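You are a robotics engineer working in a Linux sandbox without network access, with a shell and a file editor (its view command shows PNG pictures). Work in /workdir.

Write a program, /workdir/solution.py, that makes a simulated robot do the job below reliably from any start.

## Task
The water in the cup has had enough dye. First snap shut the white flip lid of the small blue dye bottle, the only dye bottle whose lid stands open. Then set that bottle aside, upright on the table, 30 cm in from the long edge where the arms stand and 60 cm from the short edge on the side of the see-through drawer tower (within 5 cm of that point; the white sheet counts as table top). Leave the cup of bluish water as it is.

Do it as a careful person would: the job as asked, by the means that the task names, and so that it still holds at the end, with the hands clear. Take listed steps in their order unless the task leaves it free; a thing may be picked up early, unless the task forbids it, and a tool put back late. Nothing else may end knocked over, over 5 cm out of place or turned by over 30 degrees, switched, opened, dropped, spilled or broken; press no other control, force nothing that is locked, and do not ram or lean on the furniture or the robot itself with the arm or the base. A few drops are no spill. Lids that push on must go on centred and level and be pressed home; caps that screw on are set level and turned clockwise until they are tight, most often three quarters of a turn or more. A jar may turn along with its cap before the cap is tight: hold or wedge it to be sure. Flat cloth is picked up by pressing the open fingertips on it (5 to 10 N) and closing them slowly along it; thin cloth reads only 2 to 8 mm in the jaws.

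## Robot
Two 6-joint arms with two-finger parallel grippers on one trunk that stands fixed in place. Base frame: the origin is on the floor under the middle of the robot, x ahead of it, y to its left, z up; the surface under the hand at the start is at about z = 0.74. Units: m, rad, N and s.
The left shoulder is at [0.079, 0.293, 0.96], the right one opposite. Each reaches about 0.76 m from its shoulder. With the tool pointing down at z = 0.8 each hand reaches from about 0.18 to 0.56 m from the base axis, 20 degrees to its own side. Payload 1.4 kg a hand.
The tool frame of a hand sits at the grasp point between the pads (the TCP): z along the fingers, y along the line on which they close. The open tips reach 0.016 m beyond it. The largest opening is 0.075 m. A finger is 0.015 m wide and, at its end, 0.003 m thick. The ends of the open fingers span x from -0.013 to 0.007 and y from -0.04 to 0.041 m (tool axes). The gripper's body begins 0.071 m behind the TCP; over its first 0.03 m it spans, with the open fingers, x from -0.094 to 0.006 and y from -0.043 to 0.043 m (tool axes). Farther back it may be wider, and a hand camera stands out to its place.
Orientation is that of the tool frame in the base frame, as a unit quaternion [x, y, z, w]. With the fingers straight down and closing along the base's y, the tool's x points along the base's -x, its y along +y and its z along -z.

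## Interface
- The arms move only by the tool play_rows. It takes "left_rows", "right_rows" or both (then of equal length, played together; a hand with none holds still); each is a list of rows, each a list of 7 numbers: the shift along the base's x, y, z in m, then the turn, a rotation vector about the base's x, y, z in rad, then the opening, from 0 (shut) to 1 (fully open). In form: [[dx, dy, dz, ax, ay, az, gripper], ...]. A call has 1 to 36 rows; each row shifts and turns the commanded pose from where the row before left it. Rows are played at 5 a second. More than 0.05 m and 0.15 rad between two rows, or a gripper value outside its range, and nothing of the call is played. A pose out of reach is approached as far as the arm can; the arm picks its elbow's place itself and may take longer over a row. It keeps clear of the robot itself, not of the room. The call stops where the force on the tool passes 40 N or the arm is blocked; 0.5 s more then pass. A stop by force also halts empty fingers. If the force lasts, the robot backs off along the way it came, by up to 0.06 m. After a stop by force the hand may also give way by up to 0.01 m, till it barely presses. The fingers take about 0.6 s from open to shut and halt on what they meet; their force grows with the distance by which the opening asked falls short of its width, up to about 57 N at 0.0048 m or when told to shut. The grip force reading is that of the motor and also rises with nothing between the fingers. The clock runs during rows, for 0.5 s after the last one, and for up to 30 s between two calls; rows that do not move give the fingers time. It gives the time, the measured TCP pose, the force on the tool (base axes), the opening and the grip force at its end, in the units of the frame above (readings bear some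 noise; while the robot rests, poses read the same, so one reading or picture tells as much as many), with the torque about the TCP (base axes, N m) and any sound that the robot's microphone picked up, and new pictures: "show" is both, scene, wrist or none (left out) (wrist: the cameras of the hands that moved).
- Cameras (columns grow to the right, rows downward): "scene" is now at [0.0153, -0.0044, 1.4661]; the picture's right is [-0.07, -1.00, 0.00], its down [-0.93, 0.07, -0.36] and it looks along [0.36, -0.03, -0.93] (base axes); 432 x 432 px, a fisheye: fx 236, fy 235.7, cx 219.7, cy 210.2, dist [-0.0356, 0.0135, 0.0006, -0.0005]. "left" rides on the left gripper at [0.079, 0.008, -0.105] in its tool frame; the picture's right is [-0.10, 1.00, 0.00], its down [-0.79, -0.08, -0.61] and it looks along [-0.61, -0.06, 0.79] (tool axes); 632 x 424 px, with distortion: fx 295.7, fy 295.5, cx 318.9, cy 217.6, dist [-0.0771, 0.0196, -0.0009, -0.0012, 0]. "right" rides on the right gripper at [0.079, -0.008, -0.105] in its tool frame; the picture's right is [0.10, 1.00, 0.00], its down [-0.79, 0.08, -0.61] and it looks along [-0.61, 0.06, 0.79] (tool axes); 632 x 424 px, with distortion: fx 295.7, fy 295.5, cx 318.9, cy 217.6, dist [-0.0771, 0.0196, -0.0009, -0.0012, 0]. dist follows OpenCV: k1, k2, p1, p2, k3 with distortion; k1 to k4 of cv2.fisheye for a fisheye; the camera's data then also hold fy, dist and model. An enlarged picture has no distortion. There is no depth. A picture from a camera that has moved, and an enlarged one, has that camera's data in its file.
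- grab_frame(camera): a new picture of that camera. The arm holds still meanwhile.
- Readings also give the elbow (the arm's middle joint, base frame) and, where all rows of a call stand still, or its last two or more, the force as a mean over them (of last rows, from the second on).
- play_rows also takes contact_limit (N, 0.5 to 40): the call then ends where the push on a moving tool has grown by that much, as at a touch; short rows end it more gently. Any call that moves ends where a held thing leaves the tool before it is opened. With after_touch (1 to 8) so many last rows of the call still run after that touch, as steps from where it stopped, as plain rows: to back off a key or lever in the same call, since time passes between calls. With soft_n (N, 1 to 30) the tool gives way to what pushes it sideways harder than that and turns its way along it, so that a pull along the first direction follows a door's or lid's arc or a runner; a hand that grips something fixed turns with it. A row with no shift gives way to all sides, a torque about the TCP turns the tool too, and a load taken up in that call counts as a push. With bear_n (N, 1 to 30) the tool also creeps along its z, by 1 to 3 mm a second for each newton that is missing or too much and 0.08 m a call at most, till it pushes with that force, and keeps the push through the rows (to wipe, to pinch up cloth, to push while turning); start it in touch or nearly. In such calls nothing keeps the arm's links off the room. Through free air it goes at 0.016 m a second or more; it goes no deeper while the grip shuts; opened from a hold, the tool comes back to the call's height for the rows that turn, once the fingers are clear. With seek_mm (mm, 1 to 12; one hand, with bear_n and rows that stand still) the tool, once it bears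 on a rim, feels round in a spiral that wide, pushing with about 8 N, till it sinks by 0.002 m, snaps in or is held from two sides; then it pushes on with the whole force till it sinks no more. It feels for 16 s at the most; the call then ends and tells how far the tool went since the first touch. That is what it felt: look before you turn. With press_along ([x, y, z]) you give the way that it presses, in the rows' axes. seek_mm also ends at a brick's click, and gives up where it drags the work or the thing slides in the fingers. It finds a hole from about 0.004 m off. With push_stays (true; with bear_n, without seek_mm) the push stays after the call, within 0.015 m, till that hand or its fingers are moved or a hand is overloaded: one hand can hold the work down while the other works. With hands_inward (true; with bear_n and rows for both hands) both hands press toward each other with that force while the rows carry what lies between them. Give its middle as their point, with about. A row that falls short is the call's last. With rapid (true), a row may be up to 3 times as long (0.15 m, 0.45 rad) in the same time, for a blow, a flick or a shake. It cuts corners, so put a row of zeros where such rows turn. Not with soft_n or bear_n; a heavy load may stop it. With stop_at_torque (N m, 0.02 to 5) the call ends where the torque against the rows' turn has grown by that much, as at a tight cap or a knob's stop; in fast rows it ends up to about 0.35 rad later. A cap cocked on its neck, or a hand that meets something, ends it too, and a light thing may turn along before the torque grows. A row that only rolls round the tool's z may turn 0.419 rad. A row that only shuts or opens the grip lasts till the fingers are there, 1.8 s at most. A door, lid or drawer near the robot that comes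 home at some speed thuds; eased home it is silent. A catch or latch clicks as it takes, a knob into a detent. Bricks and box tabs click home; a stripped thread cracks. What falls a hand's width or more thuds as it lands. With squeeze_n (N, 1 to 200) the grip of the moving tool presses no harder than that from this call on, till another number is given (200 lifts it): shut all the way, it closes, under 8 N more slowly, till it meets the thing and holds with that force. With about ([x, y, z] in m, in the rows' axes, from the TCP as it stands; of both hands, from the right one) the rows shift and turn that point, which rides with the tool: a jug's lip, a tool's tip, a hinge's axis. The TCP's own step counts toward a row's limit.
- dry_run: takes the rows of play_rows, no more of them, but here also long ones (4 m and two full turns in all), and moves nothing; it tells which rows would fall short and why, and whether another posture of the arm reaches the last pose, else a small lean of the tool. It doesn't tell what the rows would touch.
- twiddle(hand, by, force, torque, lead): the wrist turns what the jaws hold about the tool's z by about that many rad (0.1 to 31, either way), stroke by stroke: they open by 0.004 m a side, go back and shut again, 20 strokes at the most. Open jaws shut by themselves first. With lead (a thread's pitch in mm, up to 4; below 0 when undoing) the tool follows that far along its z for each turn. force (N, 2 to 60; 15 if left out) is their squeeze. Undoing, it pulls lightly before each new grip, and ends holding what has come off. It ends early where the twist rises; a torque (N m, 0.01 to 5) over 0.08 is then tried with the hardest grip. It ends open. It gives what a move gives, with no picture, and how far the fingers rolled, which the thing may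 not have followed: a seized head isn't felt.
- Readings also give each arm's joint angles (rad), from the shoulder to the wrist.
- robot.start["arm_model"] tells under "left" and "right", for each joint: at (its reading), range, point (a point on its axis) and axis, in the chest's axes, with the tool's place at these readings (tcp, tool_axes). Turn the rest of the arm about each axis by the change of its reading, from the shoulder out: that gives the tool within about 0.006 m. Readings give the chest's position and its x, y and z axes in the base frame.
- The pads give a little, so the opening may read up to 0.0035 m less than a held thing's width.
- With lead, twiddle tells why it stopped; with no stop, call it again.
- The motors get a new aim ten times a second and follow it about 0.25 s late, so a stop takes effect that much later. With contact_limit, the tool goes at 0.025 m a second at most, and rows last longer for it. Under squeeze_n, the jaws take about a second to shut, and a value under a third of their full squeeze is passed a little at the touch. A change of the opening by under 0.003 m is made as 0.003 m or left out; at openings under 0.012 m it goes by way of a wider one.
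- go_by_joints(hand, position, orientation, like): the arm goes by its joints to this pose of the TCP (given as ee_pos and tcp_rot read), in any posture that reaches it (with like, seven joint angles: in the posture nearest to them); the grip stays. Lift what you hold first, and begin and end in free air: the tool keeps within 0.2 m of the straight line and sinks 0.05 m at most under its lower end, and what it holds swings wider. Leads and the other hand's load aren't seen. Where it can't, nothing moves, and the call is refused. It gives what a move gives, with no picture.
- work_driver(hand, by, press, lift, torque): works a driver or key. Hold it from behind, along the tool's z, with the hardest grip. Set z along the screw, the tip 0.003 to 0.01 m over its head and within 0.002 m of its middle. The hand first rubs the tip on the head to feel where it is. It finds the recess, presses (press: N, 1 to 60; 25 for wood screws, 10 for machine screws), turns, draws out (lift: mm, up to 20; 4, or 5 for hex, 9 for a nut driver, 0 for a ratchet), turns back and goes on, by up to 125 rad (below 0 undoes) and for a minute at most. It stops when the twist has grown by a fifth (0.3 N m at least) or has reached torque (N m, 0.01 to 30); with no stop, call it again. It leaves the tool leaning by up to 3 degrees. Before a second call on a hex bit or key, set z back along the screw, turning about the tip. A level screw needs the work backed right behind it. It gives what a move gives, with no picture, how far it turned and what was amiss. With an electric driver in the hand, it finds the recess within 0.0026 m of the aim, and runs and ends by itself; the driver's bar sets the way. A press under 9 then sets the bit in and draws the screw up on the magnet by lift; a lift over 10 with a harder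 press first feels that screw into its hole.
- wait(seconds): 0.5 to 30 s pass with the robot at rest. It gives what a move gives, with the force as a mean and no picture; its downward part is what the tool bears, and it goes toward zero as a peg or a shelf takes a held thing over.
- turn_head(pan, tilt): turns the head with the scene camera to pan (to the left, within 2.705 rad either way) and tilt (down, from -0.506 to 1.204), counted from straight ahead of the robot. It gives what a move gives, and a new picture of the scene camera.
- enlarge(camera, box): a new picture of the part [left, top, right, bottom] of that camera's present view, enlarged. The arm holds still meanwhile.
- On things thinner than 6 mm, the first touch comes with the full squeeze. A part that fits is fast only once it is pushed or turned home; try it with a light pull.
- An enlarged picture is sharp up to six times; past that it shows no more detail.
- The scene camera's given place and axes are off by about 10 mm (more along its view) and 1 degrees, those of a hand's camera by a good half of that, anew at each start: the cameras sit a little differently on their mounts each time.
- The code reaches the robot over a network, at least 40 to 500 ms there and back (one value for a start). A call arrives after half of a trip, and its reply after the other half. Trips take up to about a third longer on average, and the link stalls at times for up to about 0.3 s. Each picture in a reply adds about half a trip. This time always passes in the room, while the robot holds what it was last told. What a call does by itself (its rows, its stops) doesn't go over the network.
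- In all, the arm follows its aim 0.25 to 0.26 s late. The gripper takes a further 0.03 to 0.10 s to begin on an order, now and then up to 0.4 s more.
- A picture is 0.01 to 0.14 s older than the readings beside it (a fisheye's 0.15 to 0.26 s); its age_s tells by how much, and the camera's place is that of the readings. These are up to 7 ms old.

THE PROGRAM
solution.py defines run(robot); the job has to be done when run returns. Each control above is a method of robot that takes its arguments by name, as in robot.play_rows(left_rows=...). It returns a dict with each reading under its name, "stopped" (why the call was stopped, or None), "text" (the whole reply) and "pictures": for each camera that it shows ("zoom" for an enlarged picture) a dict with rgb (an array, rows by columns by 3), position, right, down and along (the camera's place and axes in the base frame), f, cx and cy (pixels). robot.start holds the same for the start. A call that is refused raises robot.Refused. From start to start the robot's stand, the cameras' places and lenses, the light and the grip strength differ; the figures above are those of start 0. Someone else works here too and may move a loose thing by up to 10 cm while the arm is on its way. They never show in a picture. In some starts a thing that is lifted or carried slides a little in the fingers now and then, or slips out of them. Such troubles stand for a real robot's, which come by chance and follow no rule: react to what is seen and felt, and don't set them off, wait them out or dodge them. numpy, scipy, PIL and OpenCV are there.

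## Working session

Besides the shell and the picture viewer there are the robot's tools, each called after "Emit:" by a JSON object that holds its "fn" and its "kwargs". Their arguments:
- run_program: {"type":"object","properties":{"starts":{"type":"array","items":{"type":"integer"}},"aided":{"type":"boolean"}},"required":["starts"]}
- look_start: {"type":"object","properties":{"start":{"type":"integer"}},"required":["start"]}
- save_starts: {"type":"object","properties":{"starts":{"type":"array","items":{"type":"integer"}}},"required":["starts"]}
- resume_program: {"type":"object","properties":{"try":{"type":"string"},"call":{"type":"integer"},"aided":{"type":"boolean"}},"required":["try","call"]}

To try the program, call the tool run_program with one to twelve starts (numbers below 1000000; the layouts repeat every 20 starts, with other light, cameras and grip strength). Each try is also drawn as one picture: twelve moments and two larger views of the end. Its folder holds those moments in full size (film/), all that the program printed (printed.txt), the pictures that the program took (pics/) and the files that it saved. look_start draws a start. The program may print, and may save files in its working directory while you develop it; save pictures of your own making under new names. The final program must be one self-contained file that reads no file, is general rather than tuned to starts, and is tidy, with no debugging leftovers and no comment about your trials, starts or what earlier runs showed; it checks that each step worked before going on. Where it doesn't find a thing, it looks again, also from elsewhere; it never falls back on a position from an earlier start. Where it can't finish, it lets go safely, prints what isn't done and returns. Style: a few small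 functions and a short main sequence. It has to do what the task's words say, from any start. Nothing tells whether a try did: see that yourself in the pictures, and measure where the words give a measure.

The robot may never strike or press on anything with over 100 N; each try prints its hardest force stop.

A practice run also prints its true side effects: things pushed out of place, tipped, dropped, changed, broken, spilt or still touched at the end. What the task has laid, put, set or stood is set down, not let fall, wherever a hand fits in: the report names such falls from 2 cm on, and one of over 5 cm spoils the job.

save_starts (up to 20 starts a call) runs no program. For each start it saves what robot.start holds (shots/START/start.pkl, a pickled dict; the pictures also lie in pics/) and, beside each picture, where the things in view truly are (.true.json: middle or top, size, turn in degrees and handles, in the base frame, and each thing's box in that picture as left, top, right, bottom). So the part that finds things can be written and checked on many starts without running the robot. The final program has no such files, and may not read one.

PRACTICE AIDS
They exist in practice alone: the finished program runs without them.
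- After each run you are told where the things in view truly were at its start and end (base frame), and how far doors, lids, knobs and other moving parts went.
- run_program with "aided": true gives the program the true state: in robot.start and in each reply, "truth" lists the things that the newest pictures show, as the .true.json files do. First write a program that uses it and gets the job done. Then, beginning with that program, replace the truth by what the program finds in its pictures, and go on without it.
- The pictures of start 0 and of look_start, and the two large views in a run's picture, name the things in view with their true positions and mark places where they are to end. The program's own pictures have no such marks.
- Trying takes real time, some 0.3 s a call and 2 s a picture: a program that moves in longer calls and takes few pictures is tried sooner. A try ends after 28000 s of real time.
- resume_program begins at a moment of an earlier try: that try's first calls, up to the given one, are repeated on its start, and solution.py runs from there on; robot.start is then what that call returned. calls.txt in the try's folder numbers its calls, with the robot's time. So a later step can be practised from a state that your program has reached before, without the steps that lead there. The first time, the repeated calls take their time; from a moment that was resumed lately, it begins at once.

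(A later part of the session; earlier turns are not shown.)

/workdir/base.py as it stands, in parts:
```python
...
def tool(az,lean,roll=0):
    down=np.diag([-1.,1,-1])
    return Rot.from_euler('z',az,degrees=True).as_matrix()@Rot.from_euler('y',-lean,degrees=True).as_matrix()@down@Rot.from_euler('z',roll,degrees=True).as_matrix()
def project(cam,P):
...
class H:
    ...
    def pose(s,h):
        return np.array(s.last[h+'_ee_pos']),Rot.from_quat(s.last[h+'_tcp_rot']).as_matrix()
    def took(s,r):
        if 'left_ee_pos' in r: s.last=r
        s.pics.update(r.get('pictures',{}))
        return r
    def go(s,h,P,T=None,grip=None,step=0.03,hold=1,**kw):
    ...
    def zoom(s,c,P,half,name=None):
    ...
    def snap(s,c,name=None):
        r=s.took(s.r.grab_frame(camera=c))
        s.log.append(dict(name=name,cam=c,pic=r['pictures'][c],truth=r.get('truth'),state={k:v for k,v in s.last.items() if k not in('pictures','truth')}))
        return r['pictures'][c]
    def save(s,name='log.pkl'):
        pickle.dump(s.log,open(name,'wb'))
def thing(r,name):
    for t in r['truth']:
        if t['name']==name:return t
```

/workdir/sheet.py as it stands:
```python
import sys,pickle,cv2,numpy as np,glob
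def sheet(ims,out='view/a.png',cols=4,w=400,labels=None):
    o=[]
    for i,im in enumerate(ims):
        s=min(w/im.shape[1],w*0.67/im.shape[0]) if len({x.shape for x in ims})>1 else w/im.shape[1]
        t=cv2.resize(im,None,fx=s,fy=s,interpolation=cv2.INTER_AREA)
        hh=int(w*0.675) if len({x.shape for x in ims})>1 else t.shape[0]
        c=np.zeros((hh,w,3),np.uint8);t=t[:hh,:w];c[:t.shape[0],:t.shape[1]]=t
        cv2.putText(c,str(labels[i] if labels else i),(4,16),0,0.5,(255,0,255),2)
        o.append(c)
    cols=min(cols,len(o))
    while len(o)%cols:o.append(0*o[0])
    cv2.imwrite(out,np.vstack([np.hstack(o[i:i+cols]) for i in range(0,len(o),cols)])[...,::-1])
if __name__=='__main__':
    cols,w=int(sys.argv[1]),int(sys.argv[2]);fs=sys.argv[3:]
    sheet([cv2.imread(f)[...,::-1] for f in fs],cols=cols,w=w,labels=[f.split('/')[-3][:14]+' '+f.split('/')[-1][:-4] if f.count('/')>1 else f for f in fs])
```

View /workdir/view/a.png

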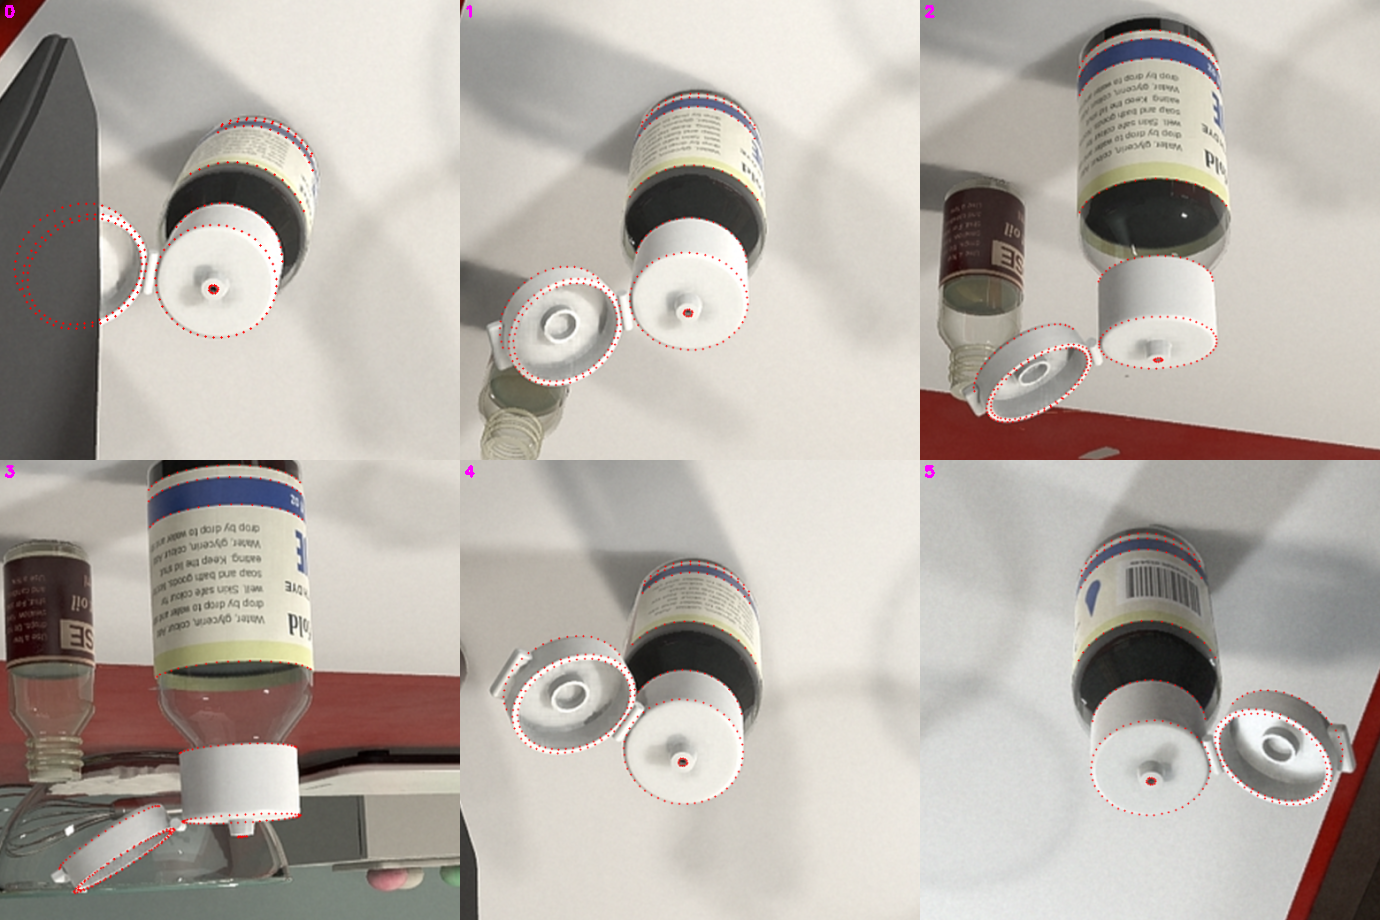

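```bash
cd /workdir; cat > exp.py <<'EOF'
def run(robot):
    h=H(robot)
    h.took(robot.turn_head(pan=0,tilt=1.2))
    b=thing(h.last,'blue dye bottle') or thing(robot.start,'blue dye bottle')
    C=np.array([*b['centre'][:2],0.80]);Z=np.array([0,0,1.])
    h.go('right',[0.25,-0.3,1.0],tool(0,0))
    h.go('left',[0.25,0.3,1.0],tool(0,0))
    h.snap('scene','scenefull');h.zoom('scene',C,36,'scene');h.zoom('scene',C,72,'scene3')
    def tips(hand):
        p,T=h.pose(hand);h.zoom(hand,p+T[:,2]*0.015,75,hand+'tips')
    def view(hand,T,d,dx=0):
        cam=np.array([0.079,0,-0.105]);al=np.array([-0.61,0,0.79])+np.array([0.79,0,0.61])*dx
        P=C-T@(cam+al/np.linalg.norm(al)*d)
        h.go(hand,P,T,hold=3,show='wrist')
        h.zoom(hand,C,0.062*296/d,hand)
    view('left',tool(-50,0),0.22,0.25);tips('left')
    h.go('left',h.pose('left')[0],grip=0.4,hold=3,show='wrist');tips('left')
    h.go('left',h.pose('left')[0],grip=0,hold=3,show='wrist');tips('left')
    h.go('left',[0.25,0.3,1.0],tool(0,0))
    view('right',tool(70,10),0.22,0.25);tips('right')
    h.go('right',h.pose('right')[0],grip=0.4,hold=3,show='wrist');tips('right')
    h.go('right',h.pose('right')[0],grip=0,hold=3,show='wrist');tips('right')
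    h.save()
EOF
cat base.py exp.py > solution.py
```

```text
(no output)
```

Emit:
{"fn": "run_program", "kwargs": {"starts": [0,1,2,3,4,5,6,7], "aided": true}}

```text
start 0: the program ran to its end; ended at 24 s after 21 calls; force stops 0; side effects: none; picture: runs/007_start0/film.png
truly, at the start (base frame, m): blue dye lid middle [0.3, 0.049, 0.816], turned to 150.0 degrees (shut 0.0, open 165.0); blue dye bottle middle [0.322, 0.06, 0.775], turned 118.0 degrees; table middle top [0.54, 0.145, 0.74], turned 90.0 degrees; bottle cap middle [0.322, 0.06, 0.805], turned 118.0 degrees; plastic cup middle [0.411, 0.128, 0.764], turned 90.0 degrees; small measuring spoon middle [0.368, 0.241, 0.745], turned 58.0 degrees; poster board middle [0.436, 0.144, 0.74], its own corners [[0.614, -0.135, 0.74], [0.614, 0.423, 0.74], [0.259, 0.424, 0.74], [0.258, -0.134, 0.74]], 100% lying open; rose scent vial middle [0.302, -0.006, 0.768], turned 115.0 degrees; big measuring spoon middle [0.445, 0.232, 0.751], turned 12.0 degrees; vial cap middle [0.325, -0.3, 0.746], turned 90.0 degrees; stir stick middle [0.66, 0.04, 0.741], turned -110.0 degrees; citric acid tub lid middle [0.302, -0.445, 0.824], turned 100.0 degrees; spare cup middle [0.72, 0.16, 0.763], turned 90.0 degrees; citric acid tub middle [0.302, -0.445, 0.784], turned 100.0 degrees; spare cup middle [0.735, 0.26, 0.763], turned 90.0 degrees
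truly, at the end (base frame, m): blue dye lid middle [0.3, 0.049, 0.816], turned to 150.0 degrees (shut 0.0, open 165.0); blue dye bottle middle [0.322, 0.06, 0.775], turned 118.0 degrees; table middle top [0.54, 0.145, 0.74], turned 90.0 degrees; bottle cap middle [0.322, 0.06, 0.805], turned 118.0 degrees; rose scent vial middle [0.302, -0.006, 0.768], turned 115.0 degrees; plastic cup middle [0.411, 0.128, 0.764], turned 90.0 degrees; poster board middle [0.436, 0.144, 0.74], its own corners [[0.614, -0.135, 0.74], [0.614, 0.423, 0.74], [0.259, 0.424, 0.74], [0.258, -0.134, 0.74]], 100% lying open; small measuring spoon middle [0.368, 0.241, 0.745], turned 58.0 degrees; red dye lid middle [0.3, 0.505, 0.815], turned to -0.0 degrees (shut 0.0, open 165.0); big measuring spoon middle [0.445, 0.232, 0.751], turned 12.0 degrees; red dye bottle middle [0.3, 0.505, 0.774], turned 78.0 degrees; yellow dye bottle middle [0.308, 0.557, 0.774], turned 87.0 degrees; vial cap middle [0.325, -0.3, 0.746], turned 90.0 degrees; stir stick middle [0.66, 0.04, 0.741], turned -110.0 degrees; green dye bottle middle [0.3, 0.609, 0.774], turned 96.0 degrees; lemon scent vial middle [0.295, 0.67, 0.768], turned 80.0 degrees
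truly, parts that move: blue dye lid turns from 0 (shut) to 165 (open) degrees: 150 at the start, 150 to 150 on the way, 150 at the end; red dye lid turns from 0 (shut) to 165 (open) degrees: -0 at the start, -0 to -0 on the way, -0 at the end; yellow dye lid turns from 0 (shut) to 165 (open) degrees: -0 at the start, -0 to -0 on the way, -0 at the end
right to [ 0.25 -0.3   1.  ] err [ 0.0009 -0.0005 -0.001 ] rot [ 0.  -0.2 -0.2] F [2.8, 0.0, 1.5] None
left to [0.25 0.3  1.  ] err [ 0.0019 -0.001  -0.0003] rot [0.1 0.  0.1] F [5.9, -0.4, 2.9] None
left to [0.3161 0.0671 0.8965] err [-0.0007  0.0012  0.0015] rot [-0.3  0.1  0.5] F [-2.9, 2.7, -1.2] None
left to [0.3154 0.0683 0.898 ] err [-0.0006 -0.0011 -0.001 ] rot [ 0.2 -0.1 -0.3] F [-2.9, 2.8, -1.3] None
left to [0.3148 0.0672 0.897 ] err [0.0003 0.0002 0.0001] rot [-0.  -0.  -0.2] F [-1.1, 2.4, -0.1] None
left to [0.25 0.3  1.  ] err [-0.0023 -0.0003 -0.0049] rot [ 0.2  0.8 -0.5] F [-3.6, 0.7, -3.6] None
right to [0.3132 0.0357 0.8935] err [-0.0011  0.001   0.0033] rot [-0.1 -0.4 -0.5] F [-2.8, -4.6, -0.7] None
right to [0.3121 0.0367 0.8968] err [0.0001 0.0002 0.    ] rot [0.2 0.1 0.1] F [-1.4, -1.8, -0.1] None
right to [0.3122 0.0369 0.8968] err [ 0.0002  0.0013 -0.0007] rot [-0.  -0.   0.2] F [1.8, 1.7, 0.2] None

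start 1: the program ran to its end; ended at 33 s after 21 calls; force stops 0; side effects: none; picture: runs/007_start1/film.png
truly, at the start (base frame, m): blue dye lid middle [0.3, -0.001, 0.816], turned to 150.0 degrees (shut 0.0, open 165.0); blue dye bottle middle [0.322, 0.01, 0.775], turned 118.0 degrees; table middle top [0.54, 0.095, 0.74], turned 90.0 degrees; bottle cap middle [0.322, 0.01, 0.805], turned 118.0 degrees; plastic cup middle [0.411, 0.078, 0.764], turned 90.0 degrees; small measuring spoon middle [0.368, 0.191, 0.745], turned 58.0 degrees; rose scent vial middle [0.302, -0.056, 0.768], turned 115.0 degrees; poster board middle [0.436, 0.094, 0.74], its own corners [[0.614, -0.185, 0.74], [0.614, 0.373, 0.74], [0.259, 0.374, 0.74], [0.258, -0.184, 0.74]], 100% lying open; big measuring spoon middle [0.445, 0.182, 0.751], turned 12.0 degrees; lamp head middle [0.496, 0.38, 1.025], turned to 0.2 degrees (shut 0.0, open 45.0); vial cap middle [0.325, -0.35, 0.746], turned 90.0 degrees; red dye bottle middle [0.3, 0.455, 0.774], turned 78.0 degrees; stir stick middle [0.66, -0.01, 0.741], turned -110.0 degrees; citric acid tub lid middle [0.302, -0.495, 0.824], turned 100.0 degrees; citric acid tub middle [0.302, -0.495, 0.784], turned 100.0 degrees; spare cup middle [0.72, 0.11, 0.763], turned 90.0 degrees
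truly, at the end (base frame, m): blue dye lid middle [0.3, -0.001, 0.816], turned to 150.0 degrees (shut 0.0, open 165.0); blue dye bottle middle [0.322, 0.01, 0.775], turned 118.0 degrees; table middle top [0.54, 0.095, 0.74], turned 90.0 degrees; bottle cap middle [0.322, 0.01, 0.805], turned 118.0 degrees; rose scent vial middle [0.302, -0.056, 0.768], turned 115.0 degrees; plastic cup middle [0.411, 0.078, 0.764], turned 90.0 degrees; poster board middle [0.436, 0.094, 0.74], its own corners [[0.614, -0.185, 0.74], [0.614, 0.373, 0.74], [0.259, 0.374, 0.74], [0.258, -0.184, 0.74]], 100% lying open; red dye lid middle [0.3, 0.455, 0.815], turned to -0.0 degrees (shut 0.0, open 165.0); lamp head middle [0.496, 0.38, 1.025], turned to 0.2 degrees (shut 0.0, open 45.0); small measuring spoon middle [0.368, 0.191, 0.745], turned 58.0 degrees; red dye bottle middle [0.3, 0.455, 0.774], turned 78.0 degrees; yellow dye lid middle [0.308, 0.507, 0.815], turned to -0.0 degrees (shut 0.0, open 165.0); big measuring spoon middle [0.445, 0.182, 0.751], turned 12.0 degrees; yellow dye bottle middle [0.308, 0.507, 0.774], turned 87.0 degrees; green dye bottle middle [0.3, 0.559, 0.774], turned 96.0 degrees; vial cap middle [0.325, -0.35, 0.746], turned 90.0 degrees
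truly, parts that move: blue dye lid turns from 0 (shut) to 165 (open) degrees: 150 at the start, 150 to 150 on the way, 150 at the end; lamp head turns from 0 (shut) to 45 (open) degrees: 0.2 at the start, 0.2 to 0.2 on the way, 0.2 at the end; lamp button slides from 0 (shut) to 2 (open) mm: -0 at the start, -0 to -0 on the way, -0 at the end; red dye lid turns from 0 (shut) to 165 (open) degrees: -0 at the start, -0 to -0 on the way, -0 at the end; yellow dye lid turns from 0 (shut) to 165 (open) degrees: -0 at the start, -0 to -0 on the way, -0 at the end
right to [ 0.25 -0.3   1.  ] err [ 0.0015 -0.0003  0.001 ] rot [-0.3  0.  -0.2] F [2.5, 1.4, 2.1] None
left to [0.25 0.3  1.  ] err [ 0.0006  0.001  -0.0002] rot [ 0.1 -0.2  0.1] F [0.6, 1.3, -0.4] None
left to [0.3161 0.0171 0.8965] err [ 0.     -0.0003  0.0013] rot [-0.3 -0.1  0.3] F [-3.2, 3.8, 0.1] None
left to [0.3161 0.0168 0.8978] err [ 0.0003 -0.0002 -0.0002] rot [ 0.   0.1 -0.2] F [-0.2, 0.7, -0.2] None
left to [0.3164 0.0166 0.8976] err [-0.0003  0.      0.    ] rot [ 0.2 -0.2  0.1] F [-0.4, 0.5, 0.0] None
left to [0.25 0.3  1.  ] err [ 0.0009  0.     -0.0028] rot [ 0.1  0.7 -0.1] F [1.4, -0.6, -1.4] None
right to [ 0.3132 -0.0143  0.8935] err [-0.0015 -0.0008  0.0004] rot [ 0.1  0.1 -0.2] F [-3.4, -3.2, -1.6] None
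right to [ 0.3117 -0.0151  0.8939] err [0.0008 0.0012 0.0002] rot [ 0.1 -0.1  0.2] F [-1.8, -2.2, 0.1] None
right to [ 0.3125 -0.0139  0.8941] err [0.     0.0002 0.    ] rot [ 0.1 -0.1 -0. ] F [-0.5, -2.9, 0.6] None

start 2: the program ran to its end; ended at 34 s after 21 calls; force stops 0; side effects: none; picture: runs/007_start2/film.png
truly, at the start (base frame, m): blue dye lid middle [0.35, 0.049, 0.816], turned to 150.0 degrees (shut 0.0, open 165.0); blue dye bottle middle [0.372, 0.06, 0.775], turned 118.0 degrees; table middle top [0.59, 0.145, 0.74], turned 90.0 degrees; bottle cap middle [0.372, 0.06, 0.805], turned 118.0 degrees; small measuring spoon middle [0.418, 0.241, 0.745], turned 58.0 degrees; plastic cup middle [0.461, 0.128, 0.764], turned 90.0 degrees; rose scent vial middle [0.352, -0.006, 0.768], turned 115.0 degrees; poster board middle [0.486, 0.144, 0.74], its own corners [[0.664, -0.135, 0.74], [0.664, 0.423, 0.74], [0.309, 0.424, 0.74], [0.308, -0.134, 0.74]], 100% lying open; big measuring spoon middle [0.495, 0.232, 0.751], turned 12.0 degrees; vial cap middle [0.375, -0.3, 0.746], turned 90.0 degrees; lamp head middle [0.546, 0.43, 1.025], turned to 0.2 degrees (shut 0.0, open 45.0); red dye bottle middle [0.35, 0.505, 0.774], turned 78.0 degrees; citric acid tub lid middle [0.352, -0.445, 0.824], turned 100.0 degrees; citric acid tub middle [0.352, -0.445, 0.784], turned 100.0 degrees; glass mixing bowl middle [0.515, -0.435, 0.783], turned 90.0 degrees; stir stick middle [0.71, 0.04, 0.741], turned -110.0 degrees
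truly, at the end (base frame, m): blue dye lid middle [0.35, 0.049, 0.816], turned to 150.0 degrees (shut 0.0, open 165.0); blue dye bottle middle [0.372, 0.06, 0.775], turned 118.0 degrees; table middle top [0.59, 0.145, 0.74], turned 90.0 degrees; bottle cap middle [0.372, 0.06, 0.805], turned 118.0 degrees; rose scent vial middle [0.352, -0.006, 0.768], turned 115.0 degrees; plastic cup middle [0.461, 0.128, 0.764], turned 90.0 degrees; poster board middle [0.486, 0.144, 0.74], its own corners [[0.664, -0.135, 0.74], [0.664, 0.423, 0.74], [0.309, 0.424, 0.74], [0.308, -0.134, 0.74]], 100% lying open; small measuring spoon middle [0.418, 0.241, 0.745], turned 58.0 degrees; red dye lid middle [0.35, 0.505, 0.815], turned to -0.0 degrees (shut 0.0, open 165.0); big measuring spoon middle [0.495, 0.232, 0.751], turned 12.0 degrees; red dye bottle middle [0.35, 0.505, 0.774], turned 78.0 degrees; lamp head middle [0.546, 0.43, 1.025], turned to 0.2 degrees (shut 0.0, open 45.0); vial cap middle [0.375, -0.3, 0.746], turned 90.0 degrees; yellow dye bottle middle [0.358, 0.557, 0.774], turned 87.0 degrees; green dye lid middle [0.35, 0.609, 0.815], turned to -0.0 degrees (shut 0.0, open 165.0); stir stick middle [0.71, 0.04, 0.741], turned -110.0 degrees
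truly, parts that move: blue dye lid turns from 0 (shut) to 165 (open) degrees: 150 at the start, 150 to 150 on the way, 150 at the end; lamp head turns from 0 (shut) to 45 (open) degrees: 0.2 at the start, 0.2 to 0.2 on the way, 0.2 at the end; red dye lid turns from 0 (shut) to 165 (open) degrees: -0 at the start, -0 to -0 on the way, -0 at the end; green dye lid turns from 0 (shut) to 165 (open) degrees: -0 at the start, -0 to -0 on the way, -0 at the end; yellow dye lid turns from 0 (shut) to 165 (open) degrees: -0 at the start, -0 to -0 on the way, -0 at the end
right to [ 0.25 -0.3   1.  ] err [ 0.002   0.     -0.0001] rot [-0.1 -0.3 -0.1] F [2.2, 0.8, 0.9] None
left to [0.25 0.3  1.  ] err [ 0.0035  0.     -0.001 ] rot [ 0.  -0.3  0.1] F [2.6, 0.1, 0.6] None
left to [0.3661 0.0671 0.8965] err [-0.0027 -0.0021  0.0077] rot [-0.2 -0.2  0.5] F [-5.1, 4.6, -0.6] None
left to [0.3634 0.065  0.9042] err [ 0.0005 -0.0005 -0.0002] rot [ 0.3  0.1 -0.1] F [-1.5, 2.2, -0.3] None
left to [0.3639 0.0645 0.904 ] err [ 0.0003  0.0002 -0.0002] rot [-0.2  0.1 -0.2] F [-3.2, 1.3, -0.5] None
left to [0.25 0.3  1.  ] err [ 0.0011  0.0018 -0.0069] rot [ 0.3  0.5 -0.1] F [1.2, -0.2, 0.7] None
right to [0.3632 0.0357 0.8935] err [ 0.0009 -0.0019  0.0023] rot [-0.1 -0.2 -0.5] F [0.5, -0.4, 0.6] None
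right to [0.3641 0.0338 0.8958] err [-0.0006 -0.0004 -0.0014] rot [-0.2  0.  -0. ] F [-1.4, -0.9, 0.0] None
right to [0.3635 0.0334 0.8944] err [-0.0003  0.0001  0.    ] rot [-0.  -0.   0.1] F [-2.9, -4.2, -1.6] None

start 3: the program ran to its end; ended at 26 s after 21 calls; force stops 0; side effects: none; picture: runs/007_start3/film.png
truly, at the start (base frame, m): blue dye lid middle [0.3, 0.049, 0.816], turned to 150.0 degrees (shut 0.0, open 165.0); blue dye bottle middle [0.322, 0.06, 0.775], turned 118.0 degrees; table middle top [0.54, 0.145, 0.74], turned 90.0 degrees; bottle cap middle [0.322, 0.06, 0.805], turned 118.0 degrees; plastic cup middle [0.411, 0.128, 0.764], turned 90.0 degrees; small measuring spoon middle [0.368, 0.241, 0.745], turned 58.0 degrees; poster board middle [0.436, 0.144, 0.74], its own corners [[0.614, -0.135, 0.74], [0.614, 0.423, 0.74], [0.259, 0.424, 0.74], [0.258, -0.134, 0.74]], 100% lying open; big measuring spoon middle [0.445, 0.232, 0.751], turned 12.0 degrees; rose scent vial middle [0.302, -0.006, 0.768], turned 115.0 degrees; vial cap middle [0.325, -0.3, 0.746], turned 90.0 degrees; citric acid tub lid middle [0.302, -0.445, 0.824], turned 100.0 degrees; citric acid tub middle [0.302, -0.445, 0.784], turned 100.0 degrees; stir stick middle [0.66, 0.04, 0.741], turned -110.0 degrees; spare cup middle [0.72, 0.16, 0.763], turned 90.0 degrees; glass mixing bowl middle [0.465, -0.435, 0.783], turned 90.0 degrees; spare cup middle [0.735, 0.26, 0.763], turned 90.0 degrees
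truly, at the end (base frame, m): blue dye lid middle [0.3, 0.049, 0.816], turned to 150.0 degrees (shut 0.0, open 165.0); blue dye bottle middle [0.322, 0.06, 0.775], turned 118.0 degrees; table middle top [0.54, 0.145, 0.74], turned 90.0 degrees; bottle cap middle [0.322, 0.06, 0.805], turned 118.0 degrees; rose scent vial middle [0.302, -0.006, 0.768], turned 115.0 degrees; plastic cup middle [0.411, 0.128, 0.764], turned 90.0 degrees; poster board middle [0.436, 0.144, 0.74], its own corners [[0.614, -0.135, 0.74], [0.614, 0.423, 0.74], [0.259, 0.424, 0.74], [0.258, -0.134, 0.74]], 100% lying open; small measuring spoon middle [0.368, 0.241, 0.745], turned 58.0 degrees; red dye lid middle [0.3, 0.505, 0.815], turned to -0.0 degrees (shut 0.0, open 165.0); big measuring spoon middle [0.445, 0.232, 0.751], turned 12.0 degrees; red dye bottle middle [0.3, 0.505, 0.774], turned 78.0 degrees; yellow dye bottle middle [0.308, 0.557, 0.774], turned 87.0 degrees; vial cap middle [0.325, -0.3, 0.746], turned 90.0 degrees; stir stick middle [0.66, 0.04, 0.741], turned -110.0 degrees; green dye bottle middle [0.3, 0.609, 0.774], turned 96.0 degrees; lemon scent vial middle [0.295, 0.67, 0.768], turned 80.0 degrees
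truly, parts that move: blue dye lid turns from 0 (shut) to 165 (open) degrees: 150 at the start, 150 to 150 on the way, 150 at the end; red dye lid turns from 0 (shut) to 165 (open) degrees: -0 at the start, -0 to -0 on the way, -0 at the end; yellow dye lid turns from 0 (shut) to 165 (open) degrees: -0 at the start, -0 to -0 on the way, -0 at the end; green dye lid turns from 0 (shut) to 165 (open) degrees: -0 at the start, -0 to -0 on the way, -0 at the end
right to [ 0.25 -0.3   1.  ] err [ 0.0024  0.0005 -0.0001] rot [-0.2 -0.2 -0.1] F [2.6, 1.2, 1.9] None
left to [0.25 0.3  1.  ] err [ 0.0033  0.0003 -0.0007] rot [ 0.5 -0.1  0.1] F [3.2, -1.2, 0.1] None
left to [0.3161 0.0671 0.8965] err [-0.004   0.0015  0.0014] rot [-0.3  0.4  0.3] F [0.0, 0.3, -0.4] None
left to [0.3121 0.0686 0.8979] err [0.0001 0.0002 0.0001] rot [ 0.1 -0.  -0.4] F [-1.2, 2.3, 0.4] None
left to [0.3122 0.0688 0.898 ] err [ 0.0003 -0.0005 -0.0001] rot [ 0.1 -0.2  0. ] F [-0.3, -0.1, 1.2] None
left to [0.25 0.3  1.  ] err [ 0.0013 -0.0012 -0.0038] rot [0.3 0.7 0. ] F [1.1, -0.5, -1.8] None
right to [0.3132 0.0357 0.8935] err [-0.001  -0.0022  0.0029] rot [-0.  -0.1 -0.6] F [-2.7, -4.7, -0.5] None
right to [0.3122 0.0335 0.8964] err [-0.0003  0.0014 -0.0001] rot [ 0.2 -0.   0.2] F [-1.5, -3.7, -0.9] None
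right to [0.3119 0.0349 0.8963] err [-0.0004  0.0002  0.    ] rot [0.  0.1 0.2] F [-2.0, -3.2, -0.1] None

start 4: the program ran to its end; ended at 25 s after 21 calls; force stops 0; side effects: none; picture: runs/007_start4/film.png
truly, at the start (base frame, m): blue dye lid middle [0.3, -0.001, 0.816], turned to 150.0 degrees (shut 0.0, open 165.0); blue dye bottle middle [0.322, 0.01, 0.775], turned 118.0 degrees; table middle top [0.54, 0.095, 0.74], turned 90.0 degrees; bottle cap middle [0.322, 0.01, 0.805], turned 118.0 degrees; plastic cup middle [0.411, 0.078, 0.764], turned 90.0 degrees; small measuring spoon middle [0.368, 0.191, 0.745], turned 58.0 degrees; rose scent vial middle [0.302, -0.055, 0.768], turned 115.0 degrees; poster board middle [0.436, 0.095, 0.74], its own corners [[0.614, -0.184, 0.74], [0.614, 0.373, 0.74], [0.259, 0.374, 0.74], [0.258, -0.184, 0.74]], 100% lying open; big measuring spoon middle [0.445, 0.182, 0.751], turned 12.0 degrees; vial cap middle [0.325, -0.35, 0.746], turned 90.0 degrees; lamp head middle [0.496, 0.38, 1.025], turned to 0.2 degrees (shut 0.0, open 45.0); citric acid tub lid middle [0.302, -0.495, 0.824], turned 100.0 degrees; stir stick middle [0.66, -0.01, 0.741], turned -110.0 degrees; citric acid tub middle [0.302, -0.495, 0.784], turned 100.0 degrees; glass mixing bowl middle [0.465, -0.485, 0.783], turned 90.0 degrees; spare cup middle [0.72, 0.11, 0.763], turned 90.0 degrees
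truly, at the end (base frame, m): blue dye lid middle [0.3, -0.001, 0.816], turned to 150.0 degrees (shut 0.0, open 165.0); blue dye bottle middle [0.322, 0.01, 0.775], turned 118.0 degrees; table middle top [0.54, 0.095, 0.74], turned 90.0 degrees; bottle cap middle [0.322, 0.01, 0.805], turned 118.0 degrees; rose scent vial middle [0.302, -0.055, 0.768], turned 115.0 degrees; plastic cup middle [0.411, 0.078, 0.764], turned 90.0 degrees; poster board middle [0.436, 0.095, 0.74], its own corners [[0.614, -0.184, 0.74], [0.614, 0.373, 0.74], [0.259, 0.374, 0.74], [0.258, -0.184, 0.74]], 100% lying open; red dye lid middle [0.3, 0.455, 0.815], turned to -0.0 degrees (shut 0.0, open 165.0); lamp head middle [0.496, 0.38, 1.025], turned to 0.2 degrees (shut 0.0, open 45.0); small measuring spoon middle [0.368, 0.191, 0.745], turned 58.0 degrees; red dye bottle middle [0.3, 0.455, 0.774], turned 78.0 degrees; yellow dye lid middle [0.308, 0.507, 0.815], turned to -0.0 degrees (shut 0.0, open 165.0); big measuring spoon middle [0.445, 0.182, 0.751], turned 12.0 degrees; yellow dye bottle middle [0.308, 0.507, 0.774], turned 87.0 degrees; green dye bottle middle [0.3, 0.559, 0.774], turned 96.0 degrees; vial cap middle [0.325, -0.35, 0.746], turned 90.0 degrees
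truly, parts that move: blue dye lid turns from 0 (shut) to 165 (open) degrees: 150 at the start, 150 to 150 on the way, 150 at the end; lamp head turns from 0 (shut) to 45 (open) degrees: 0.2 at the start, 0.2 to 0.2 on the way, 0.2 at the end; red dye lid turns from 0 (shut) to 165 (open) degrees: -0 at the start, -0 to -0 on the way, -0 at the end; yellow dye lid turns from 0 (shut) to 165 (open) degrees: -0 at the start, -0 to -0 on the way, -0 at the end
right to [ 0.25 -0.3   1.  ] err [ 0.0033  0.     -0.0002] rot [-0.2 -0.3 -0.2] F [2.8, 0.0, 1.1] None
left to [0.25 0.3  1.  ] err [ 0.0022 -0.0004  0.0012] rot [ 0.3 -0.3  0.3] F [3.0, -0.4, 1.8] None
left to [0.3161 0.0171 0.8965] err [-0.0034  0.0015 -0.0001] rot [-0.4  0.  -0.1] F [-3.4, 4.4, -0.9] None
left to [0.3127 0.0186 0.8964] err [ 0.0011 -0.0012 -0.0009] rot [ 0.   0.1 -0.1] F [-1.0, 1.2, 0.3] None
left to [0.3138 0.0174 0.8955] err [ 0.0002  0.0001 -0.0001] rot [ 0.   0.1 -0. ] F [-0.5, 0.7, 0.9] None
left to [0.25 0.3  1.  ] err [ 0.      0.0005 -0.0035] rot [ 0.2  0.6 -0.2] F [0.1, 0.1, -1.9] None
right to [ 0.3132 -0.0143  0.8935] err [-0.0036 -0.0036  0.0004] rot [-0.4  0.1 -0.4] F [-2.8, -3.6, 0.1] None
right to [ 0.3096 -0.0179  0.8939] err [ 0.0011  0.0017 -0.0003] rot [ 0.3 -0.1  0. ] F [-1.0, -1.7, 0.7] None
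right to [ 0.3107 -0.0162  0.8936] err [0.     0.0005 0.0003] rot [-0.  -0.   0.2] F [-2.3, -2.3, -0.5] None

start 5: the program ran to its end; ended at 30 s after 21 calls; force stops 0; side effects: none; picture: runs/007_start5/film.png
truly, at the start (base frame, m): blue dye lid middle [0.35, 0.049, 0.816], turned to 150.0 degrees (shut 0.0, open 165.0); blue dye bottle middle [0.372, 0.06, 0.775], turned 118.0 degrees; table middle top [0.59, 0.145, 0.74], turned 90.0 degrees; bottle cap middle [0.372, 0.06, 0.805], turned 118.0 degrees; rose scent vial middle [0.352, -0.006, 0.768], turned 115.0 degrees; small measuring spoon middle [0.418, 0.241, 0.745], turned 58.0 degrees; plastic cup middle [0.461, 0.128, 0.764], turned 90.0 degrees; vial cap middle [0.375, -0.3, 0.746], turned 90.0 degrees; poster board middle [0.486, 0.144, 0.74], its own corners [[0.664, -0.135, 0.74], [0.664, 0.423, 0.74], [0.309, 0.424, 0.74], [0.308, -0.134, 0.74]], 100% lying open; big measuring spoon middle [0.495, 0.232, 0.751], turned 12.0 degrees; lamp head middle [0.546, 0.43, 1.025], turned to 0.2 degrees (shut 0.0, open 45.0); red dye lid middle [0.35, 0.505, 0.815], turned to -0.0 degrees (shut 0.0, open 165.0); bottle cap middle [0.35, 0.505, 0.805], turned 78.0 degrees; red dye bottle middle [0.35, 0.505, 0.774], turned 78.0 degrees; citric acid tub lid middle [0.352, -0.445, 0.824], turned 100.0 degrees; yellow dye lid middle [0.358, 0.557, 0.815], turned to -0.0 degrees (shut 0.0, open 165.0)
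truly, at the end (base frame, m): blue dye lid middle [0.35, 0.049, 0.816], turned to 150.0 degrees (shut 0.0, open 165.0); blue dye bottle middle [0.372, 0.06, 0.775], turned 118.0 degrees; table middle top [0.59, 0.145, 0.74], turned 90.0 degrees; bottle cap middle [0.372, 0.06, 0.805], turned 118.0 degrees; rose scent vial middle [0.352, -0.006, 0.768], turned 115.0 degrees; plastic cup middle [0.461, 0.128, 0.764], turned 90.0 degrees; poster board middle [0.486, 0.144, 0.74], its own corners [[0.664, -0.135, 0.74], [0.664, 0.423, 0.74], [0.309, 0.424, 0.74], [0.308, -0.134, 0.74]], 100% lying open; small measuring spoon middle [0.418, 0.241, 0.745], turned 58.0 degrees; big measuring spoon middle [0.495, 0.232, 0.751], turned 12.0 degrees; red dye lid middle [0.35, 0.505, 0.815], turned to -0.0 degrees (shut 0.0, open 165.0); red dye bottle middle [0.35, 0.505, 0.774], turned 78.0 degrees; vial cap middle [0.375, -0.3, 0.746], turned 90.0 degrees; yellow dye bottle middle [0.358, 0.557, 0.774], turned 87.0 degrees; green dye lid middle [0.35, 0.609, 0.815], turned to -0.0 degrees (shut 0.0, open 165.0); stir stick middle [0.71, 0.04, 0.741], turned -110.0 degrees; green dye bottle middle [0.35, 0.609, 0.774], turned 96.0 degrees
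truly, parts that move: blue dye lid turns from 0 (shut) to 165 (open) degrees: 150 at the start, 150 to 150 on the way, 150 at the end; lamp head turns from 0 (shut) to 45 (open) degrees: 0.2 at the start, 0.2 to 0.2 on the way, 0.2 at the end; red dye lid turns from 0 (shut) to 165 (open) degrees: -0 at the start, -0 to -0 on the way, -0 at the end; yellow dye lid turns from 0 (shut) to 165 (open) degrees: -0 at the start, -0 to -0 on the way, -0 at the end; green dye lid turns from 0 (shut) to 165 (open) degrees: -0 at the start, -0 to -0 on the way, -0 at the end
right to [ 0.25 -0.3   1.  ] err [ 0.0038  0.0013 -0.0004] rot [-0.6 -0.5 -0.2] F [3.2, 0.2, 1.6] None
left to [0.25 0.3  1.  ] err [-0.0001  0.0002  0.0005] rot [0.3 0.3 0.2] F [3.0, -0.5, 1.8] None
left to [0.3661 0.0671 0.8965] err [-0.0006  0.0029 -0.0008] rot [-0.7 -0.1  0.5] F [-3.9, 3.3, -0.7] None
left to [0.3655 0.07   0.8957] err [ 0.0002 -0.0003  0.    ] rot [-0.  -0.1  0. ] F [-1.1, 2.2, 0.2] None
left to [0.3657 0.0697 0.8957] err [-0.0001 -0.0001 -0.0001] rot [0. 0. 0.] F [-0.7, 1.4, -0.6] None
left to [0.25 0.3  1.  ] err [ 0.0033 -0.0031 -0.0009] rot [ 0.1  0.3 -0.6] F [1.9, -1.0, 0.8] None
right to [0.3632 0.0357 0.8935] err [-0.004  -0.002   0.0014] rot [ 0.  -0.  -0.2] F [-4.5, -4.5, -1.2] None
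right to [0.3592 0.0337 0.8949] err [ 0.0004  0.0008 -0.0002] rot [-0.1  0.2  0.1] F [-2.9, -3.2, -0.5] None
right to [0.3596 0.0345 0.8947] err [-0.0001  0.0002  0.    ] rot [-0.   0.2  0.2] F [-2.2, -2.2, -0.2] None

start 6: the program ran to its end; ended at 33 s after 21 calls; force stops 0; side effects: none; picture: runs/007_start6/film.png
truly, at the start (base frame, m): blue dye lid middle [0.3, -0.001, 0.816], turned to 150.0 degrees (shut 0.0, open 165.0); blue dye bottle middle [0.322, 0.01, 0.775], turned 118.0 degrees; table middle top [0.54, 0.095, 0.74], turned 90.0 degrees; bottle cap middle [0.322, 0.01, 0.805], turned 118.0 degrees; plastic cup middle [0.411, 0.078, 0.764], turned 90.0 degrees; rose scent vial middle [0.302, -0.056, 0.768], turned 115.0 degrees; small measuring spoon middle [0.368, 0.191, 0.745], turned 58.0 degrees; poster board middle [0.436, 0.094, 0.74], its own corners [[0.614, -0.185, 0.74], [0.614, 0.373, 0.74], [0.259, 0.374, 0.74], [0.258, -0.184, 0.74]], 100% lying open; vial cap middle [0.325, -0.35, 0.746], turned 90.0 degrees; big measuring spoon middle [0.445, 0.182, 0.751], turned 12.0 degrees; citric acid tub lid middle [0.302, -0.495, 0.824], turned 100.0 degrees; lamp head middle [0.496, 0.38, 1.025], turned to 0.2 degrees (shut 0.0, open 45.0); citric acid tub middle [0.302, -0.495, 0.784], turned 100.0 degrees; glass mixing bowl middle [0.465, -0.485, 0.783], turned 90.0 degrees; stir stick middle [0.66, -0.01, 0.741], turned -110.0 degrees; spare cup middle [0.72, 0.11, 0.763], turned 90.0 degrees
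truly, at the end (base frame, m): blue dye lid middle [0.3, -0.001, 0.816], turned to 150.0 degrees (shut 0.0, open 165.0); blue dye bottle middle [0.322, 0.01, 0.775], turned 118.0 degrees; table middle top [0.54, 0.095, 0.74], turned 90.0 degrees; bottle cap middle [0.322, 0.01, 0.805], turned 118.0 degrees; rose scent vial middle [0.302, -0.056, 0.768], turned 115.0 degrees; plastic cup middle [0.411, 0.078, 0.764], turned 90.0 degrees; poster board middle [0.436, 0.094, 0.74], its own corners [[0.614, -0.185, 0.74], [0.614, 0.373, 0.74], [0.259, 0.374, 0.74], [0.258, -0.184, 0.74]], 100% lying open; red dye lid middle [0.3, 0.455, 0.815], turned to -0.0 degrees (shut 0.0, open 165.0); lamp head middle [0.496, 0.38, 1.025], turned to 0.2 degrees (shut 0.0, open 45.0); small measuring spoon middle [0.368, 0.191, 0.745], turned 58.0 degrees; red dye bottle middle [0.3, 0.455, 0.774], turned 78.0 degrees; yellow dye lid middle [0.308, 0.507, 0.815], turned to -0.0 degrees (shut 0.0, open 165.0); big measuring spoon middle [0.445, 0.182, 0.751], turned 12.0 degrees; yellow dye bottle middle [0.308, 0.507, 0.774], turned 87.0 degrees; green dye bottle middle [0.3, 0.559, 0.774], turned 96.0 degrees; vial cap middle [0.325, -0.35, 0.746], turned 90.0 degrees
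truly, parts that move: blue dye lid turns from 0 (shut) to 165 (open) degrees: 150 at the start, 150 to 150 on the way, 150 at the end; lamp head turns from 0 (shut) to 45 (open) degrees: 0.2 at the start, 0.2 to 0.2 on the way, 0.2 at the end; red dye lid turns from 0 (shut) to 165 (open) degrees: -0 at the start, -0 to -0 on the way, -0 at the end; yellow dye lid turns from 0 (shut) to 165 (open) degrees: -0 at the start, -0 to -0 on the way, -0 at the end
right to [ 0.25 -0.3   1.  ] err [ 0.0018 -0.0008 -0.0007] rot [-0.2 -0.5 -0.1] F [3.1, 0.5, 0.8] None
left to [0.25 0.3  1.  ] err [ 0.0017 -0.0001  0.0005] rot [0. 0. 0.] F [4.4, 0.8, 2.8] None
left to [0.3161 0.0171 0.8965] err [-0.0011  0.0015  0.0026] rot [-0.5 -0.3  0.6] F [-2.6, 6.0, -1.2] None
left to [0.315  0.0186 0.8991] err [ 0.0005 -0.0003  0.    ] rot [ 0.2  0.3 -0.1] F [-3.2, 4.1, -0.8] None
left to [0.3155 0.0183 0.8991] err [ 0.0009 -0.0012 -0.0003] rot [-0.1 -0.3  0. ] F [0.0, 0.6, 0.8] None
left to [0.25 0.3  1.  ] err [-0.0031 -0.0026 -0.0056] rot [ 0.2  1.  -0.3] F [0.5, -0.6, -0.6] None
right to [ 0.3132 -0.0143  0.8935] err [-0.0019 -0.0042  0.0021] rot [-0.6  0.2 -0.4] F [-3.5, -4.6, -1.5] None
right to [ 0.3113 -0.0185  0.8956] err [0.0008 0.0022 0.0007] rot [ 0.1 -0.2  0.1] F [-2.0, -1.8, 0.1] None
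right to [ 0.3121 -0.0163  0.8963] err [0.     0.0002 0.    ] rot [-0.  -0.   0.1] F [-0.7, -1.7, -0.1] None

start 7: the program ran to its end; ended at 23 s after 21 calls; force stops 0; side effects: none; picture: runs/007_start7/film.png
truly, at the start (base frame, m): blue dye lid middle [0.35, 0.049, 0.816], turned to 150.0 degrees (shut 0.0, open 165.0); blue dye bottle middle [0.372, 0.06, 0.775], turned 118.0 degrees; table middle top [0.59, 0.145, 0.74], turned 90.0 degrees; rose scent vial middle [0.352, -0.005, 0.768], turned 115.0 degrees; bottle cap middle [0.372, 0.06, 0.805], turned 118.0 degrees; small measuring spoon middle [0.418, 0.241, 0.745], turned 58.0 degrees; vial cap middle [0.375, -0.3, 0.746], turned 90.0 degrees; plastic cup middle [0.461, 0.128, 0.764], turned 90.0 degrees; poster board middle [0.486, 0.145, 0.74], its own corners [[0.664, -0.134, 0.74], [0.664, 0.423, 0.74], [0.309, 0.424, 0.74], [0.308, -0.134, 0.74]], 100% lying open; big measuring spoon middle [0.495, 0.232, 0.751], turned 12.0 degrees; lamp head middle [0.546, 0.43, 1.025], turned to 0.2 degrees (shut 0.0, open 45.0); red dye lid middle [0.35, 0.505, 0.815], turned to -0.0 degrees (shut 0.0, open 165.0); bottle cap middle [0.35, 0.505, 0.805], turned 78.0 degrees; red dye bottle middle [0.35, 0.505, 0.774], turned 78.0 degrees; citric acid tub middle [0.352, -0.445, 0.784], turned 100.0 degrees; yellow dye lid middle [0.358, 0.557, 0.815], turned to -0.0 degrees (shut 0.0, open 165.0)
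truly, at the end (base frame, m): blue dye lid middle [0.35, 0.049, 0.816], turned to 150.0 degrees (shut 0.0, open 165.0); blue dye bottle middle [0.372, 0.06, 0.775], turned 118.0 degrees; table middle top [0.59, 0.145, 0.74], turned 90.0 degrees; bottle cap middle [0.372, 0.06, 0.805], turned 118.0 degrees; rose scent vial middle [0.352, -0.005, 0.768], turned 115.0 degrees; plastic cup middle [0.461, 0.128, 0.764], turned 90.0 degrees; poster board middle [0.486, 0.145, 0.74], its own corners [[0.664, -0.134, 0.74], [0.664, 0.423, 0.74], [0.309, 0.424, 0.74], [0.308, -0.134, 0.74]], 100% lying open; small measuring spoon middle [0.418, 0.241, 0.745], turned 58.0 degrees; red dye lid middle [0.35, 0.505, 0.815], turned to -0.0 degrees (shut 0.0, open 165.0); big measuring spoon middle [0.495, 0.232, 0.751], turned 12.0 degrees; red dye bottle middle [0.35, 0.505, 0.774], turned 78.0 degrees; vial cap middle [0.375, -0.3, 0.746], turned 90.0 degrees; yellow dye bottle middle [0.358, 0.557, 0.774], turned 87.0 degrees; stir stick middle [0.71, 0.04, 0.741], turned -110.0 degrees; spare cup middle [0.77, 0.16, 0.763], turned 90.0 degrees
truly, parts that move: blue dye lid turns from 0 (shut) to 165 (open) degrees: 150 at the start, 150 to 150 on the way, 150 at the end; lamp head turns from 0 (shut) to 45 (open) degrees: 0.2 at the start, 0.2 to 0.2 on the way, 0.2 at the end; red dye lid turns from 0 (shut) to 165 (open) degrees: -0 at the start, -0 to -0 on the way, -0 at the end; yellow dye lid turns from 0 (shut) to 165 (open) degrees: -0 at the start, -0 to -0 on the way, -0 at the end
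right to [ 0.25 -0.3   1.  ] err [0.0027 0.0008 0.0001] rot [-0.5 -0.1  0.1] F [3.0, 0.5, 1.6] None
left to [0.25 0.3  1.  ] err [0.0002 0.0003 0.0007] rot [0.6 0.2 0.1] F [2.6, -1.2, 2.4] None
left to [0.3661 0.0671 0.8965] err [-0.0009  0.001   0.0023] rot [-0.7 -0.1  0.4] F [-4.5, 3.0, -0.5] None
left to [0.3652 0.0681 0.8988] err [ 0.0009 -0.001  -0.0009] rot [-0.2 -0.1 -0. ] F [-0.7, 0.6, -0.6] None
left to [0.3661 0.0671 0.8979] err [0.     0.0001 0.    ] rot [-0.1  0.2 -0.2] F [-0.7, 0.1, -0.2] None
left to [0.25 0.3  1.  ] err [ 0.003   0.0003 -0.0027] rot [ 0.2  0.3 -0.3] F [2.4, -0.5, 1.3] None
right to [0.3632 0.0357 0.8935] err [-0.0022 -0.0014  0.0039] rot [ 0.2  0.  -0.4] F [-4.1, -4.7, -1.1] None
right to [0.361  0.0343 0.8974] err [-0.0003  0.001  -0.0001] rot [0.  0.2 0.1] F [-1.3, -3.0, 0.3] None
right to [0.3607 0.0353 0.8973] err [ 0.0004  0.0007 -0.0009] rot [ 0.2 -0.3  0. ] F [2.2, 1.4, 0.6] None
```

```bash
cd /workdir; cat > t3.py <<'EOF'
from vis import *
from sheet import sheet
ims=[]
for s in (0,3,5):
  L=[e for e in pickle.load(open(f'runs/007_start{s}/log.pkl','rb')) if 'tips' in e['name']]
  ims+=[L[i]['pic']['rgb'] for i in (0,2,3)]
sheet(ims,cols=3,w=420)
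EOF
python3 t3.py
```

```text
(no output)
```

View /workdir/view/a.png

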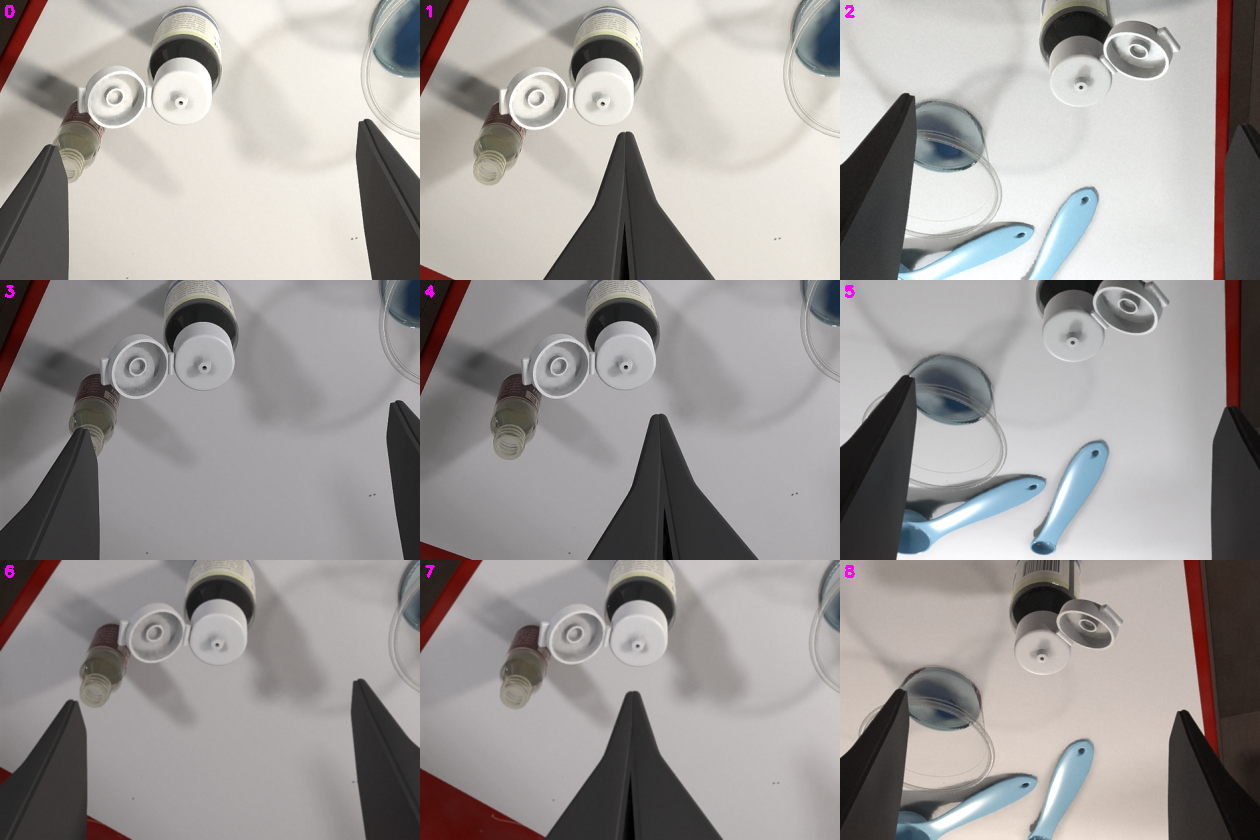

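```bash
cd /workdir; cat > t3.py <<'EOF'
from vis import *
from sheet import sheet
# rectify about nominal tip: plane spanned by tool y and (view x y)
ims=[]
for s,i in ((5,0),(5,3),(7,0),(5,2)):
  e=[e for e in pickle.load(open(f'runs/007_start{s}/log.pkl','rb')) if 'tips' in e['name']][i]
  hand=e['cam'];cam=e['pic'];P=np.array(e['state'][hand+'_ee_pos']);T=Rot.from_quat(e['state'][hand+'_tcp_rot']).as_matrix()
  print(e['state'][hand+'_grip_width'],(cam['position']-P)@T)
  a,b=np.meshgrid(np.arange(-55,55,1/14),np.arange(12,-20,-1/14)[::2]);a=a[:,::2];b=b[:,::2]
  loc=np.array([0.004,0,0.015])+a[...,None]/1000*[0,1,0]+b[...,None]/1000*np.array([0.85,0,0.53])
  uv=project(cam,P+loc.reshape(-1,3)@T.T).reshape(*a.shape,2).astype(np.float32)
  o=cv2.remap(cam['rgb'],uv[...,0],uv[...,1],cv2.INTER_CUBIC)
  o=cv2.resize(o,None,fx=2,fy=2,interpolation=cv2.INTER_CUBIC)
  for i in range(-55,56,5):
    for j in range(10,-21,-5): cv2.circle(o,((i+55)*14,(12-j)*14),1,(255,0,0) if i and j else (0,255,0),-1)
  ims.append(o)
cv2.imwrite('view/a.png',np.vstack([ims[0],ims[1],ims[3]])[...,::-1])
EOF
python3 t3.py
```

```text
0.0749 [ 0.0788  0.0073 -0.1053]
0.0749 [ 0.0787 -0.0073 -0.1048]
0.0749 [ 0.0791  0.0087 -0.1052]
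0.0 [ 0.0787  0.0075 -0.1055]
```

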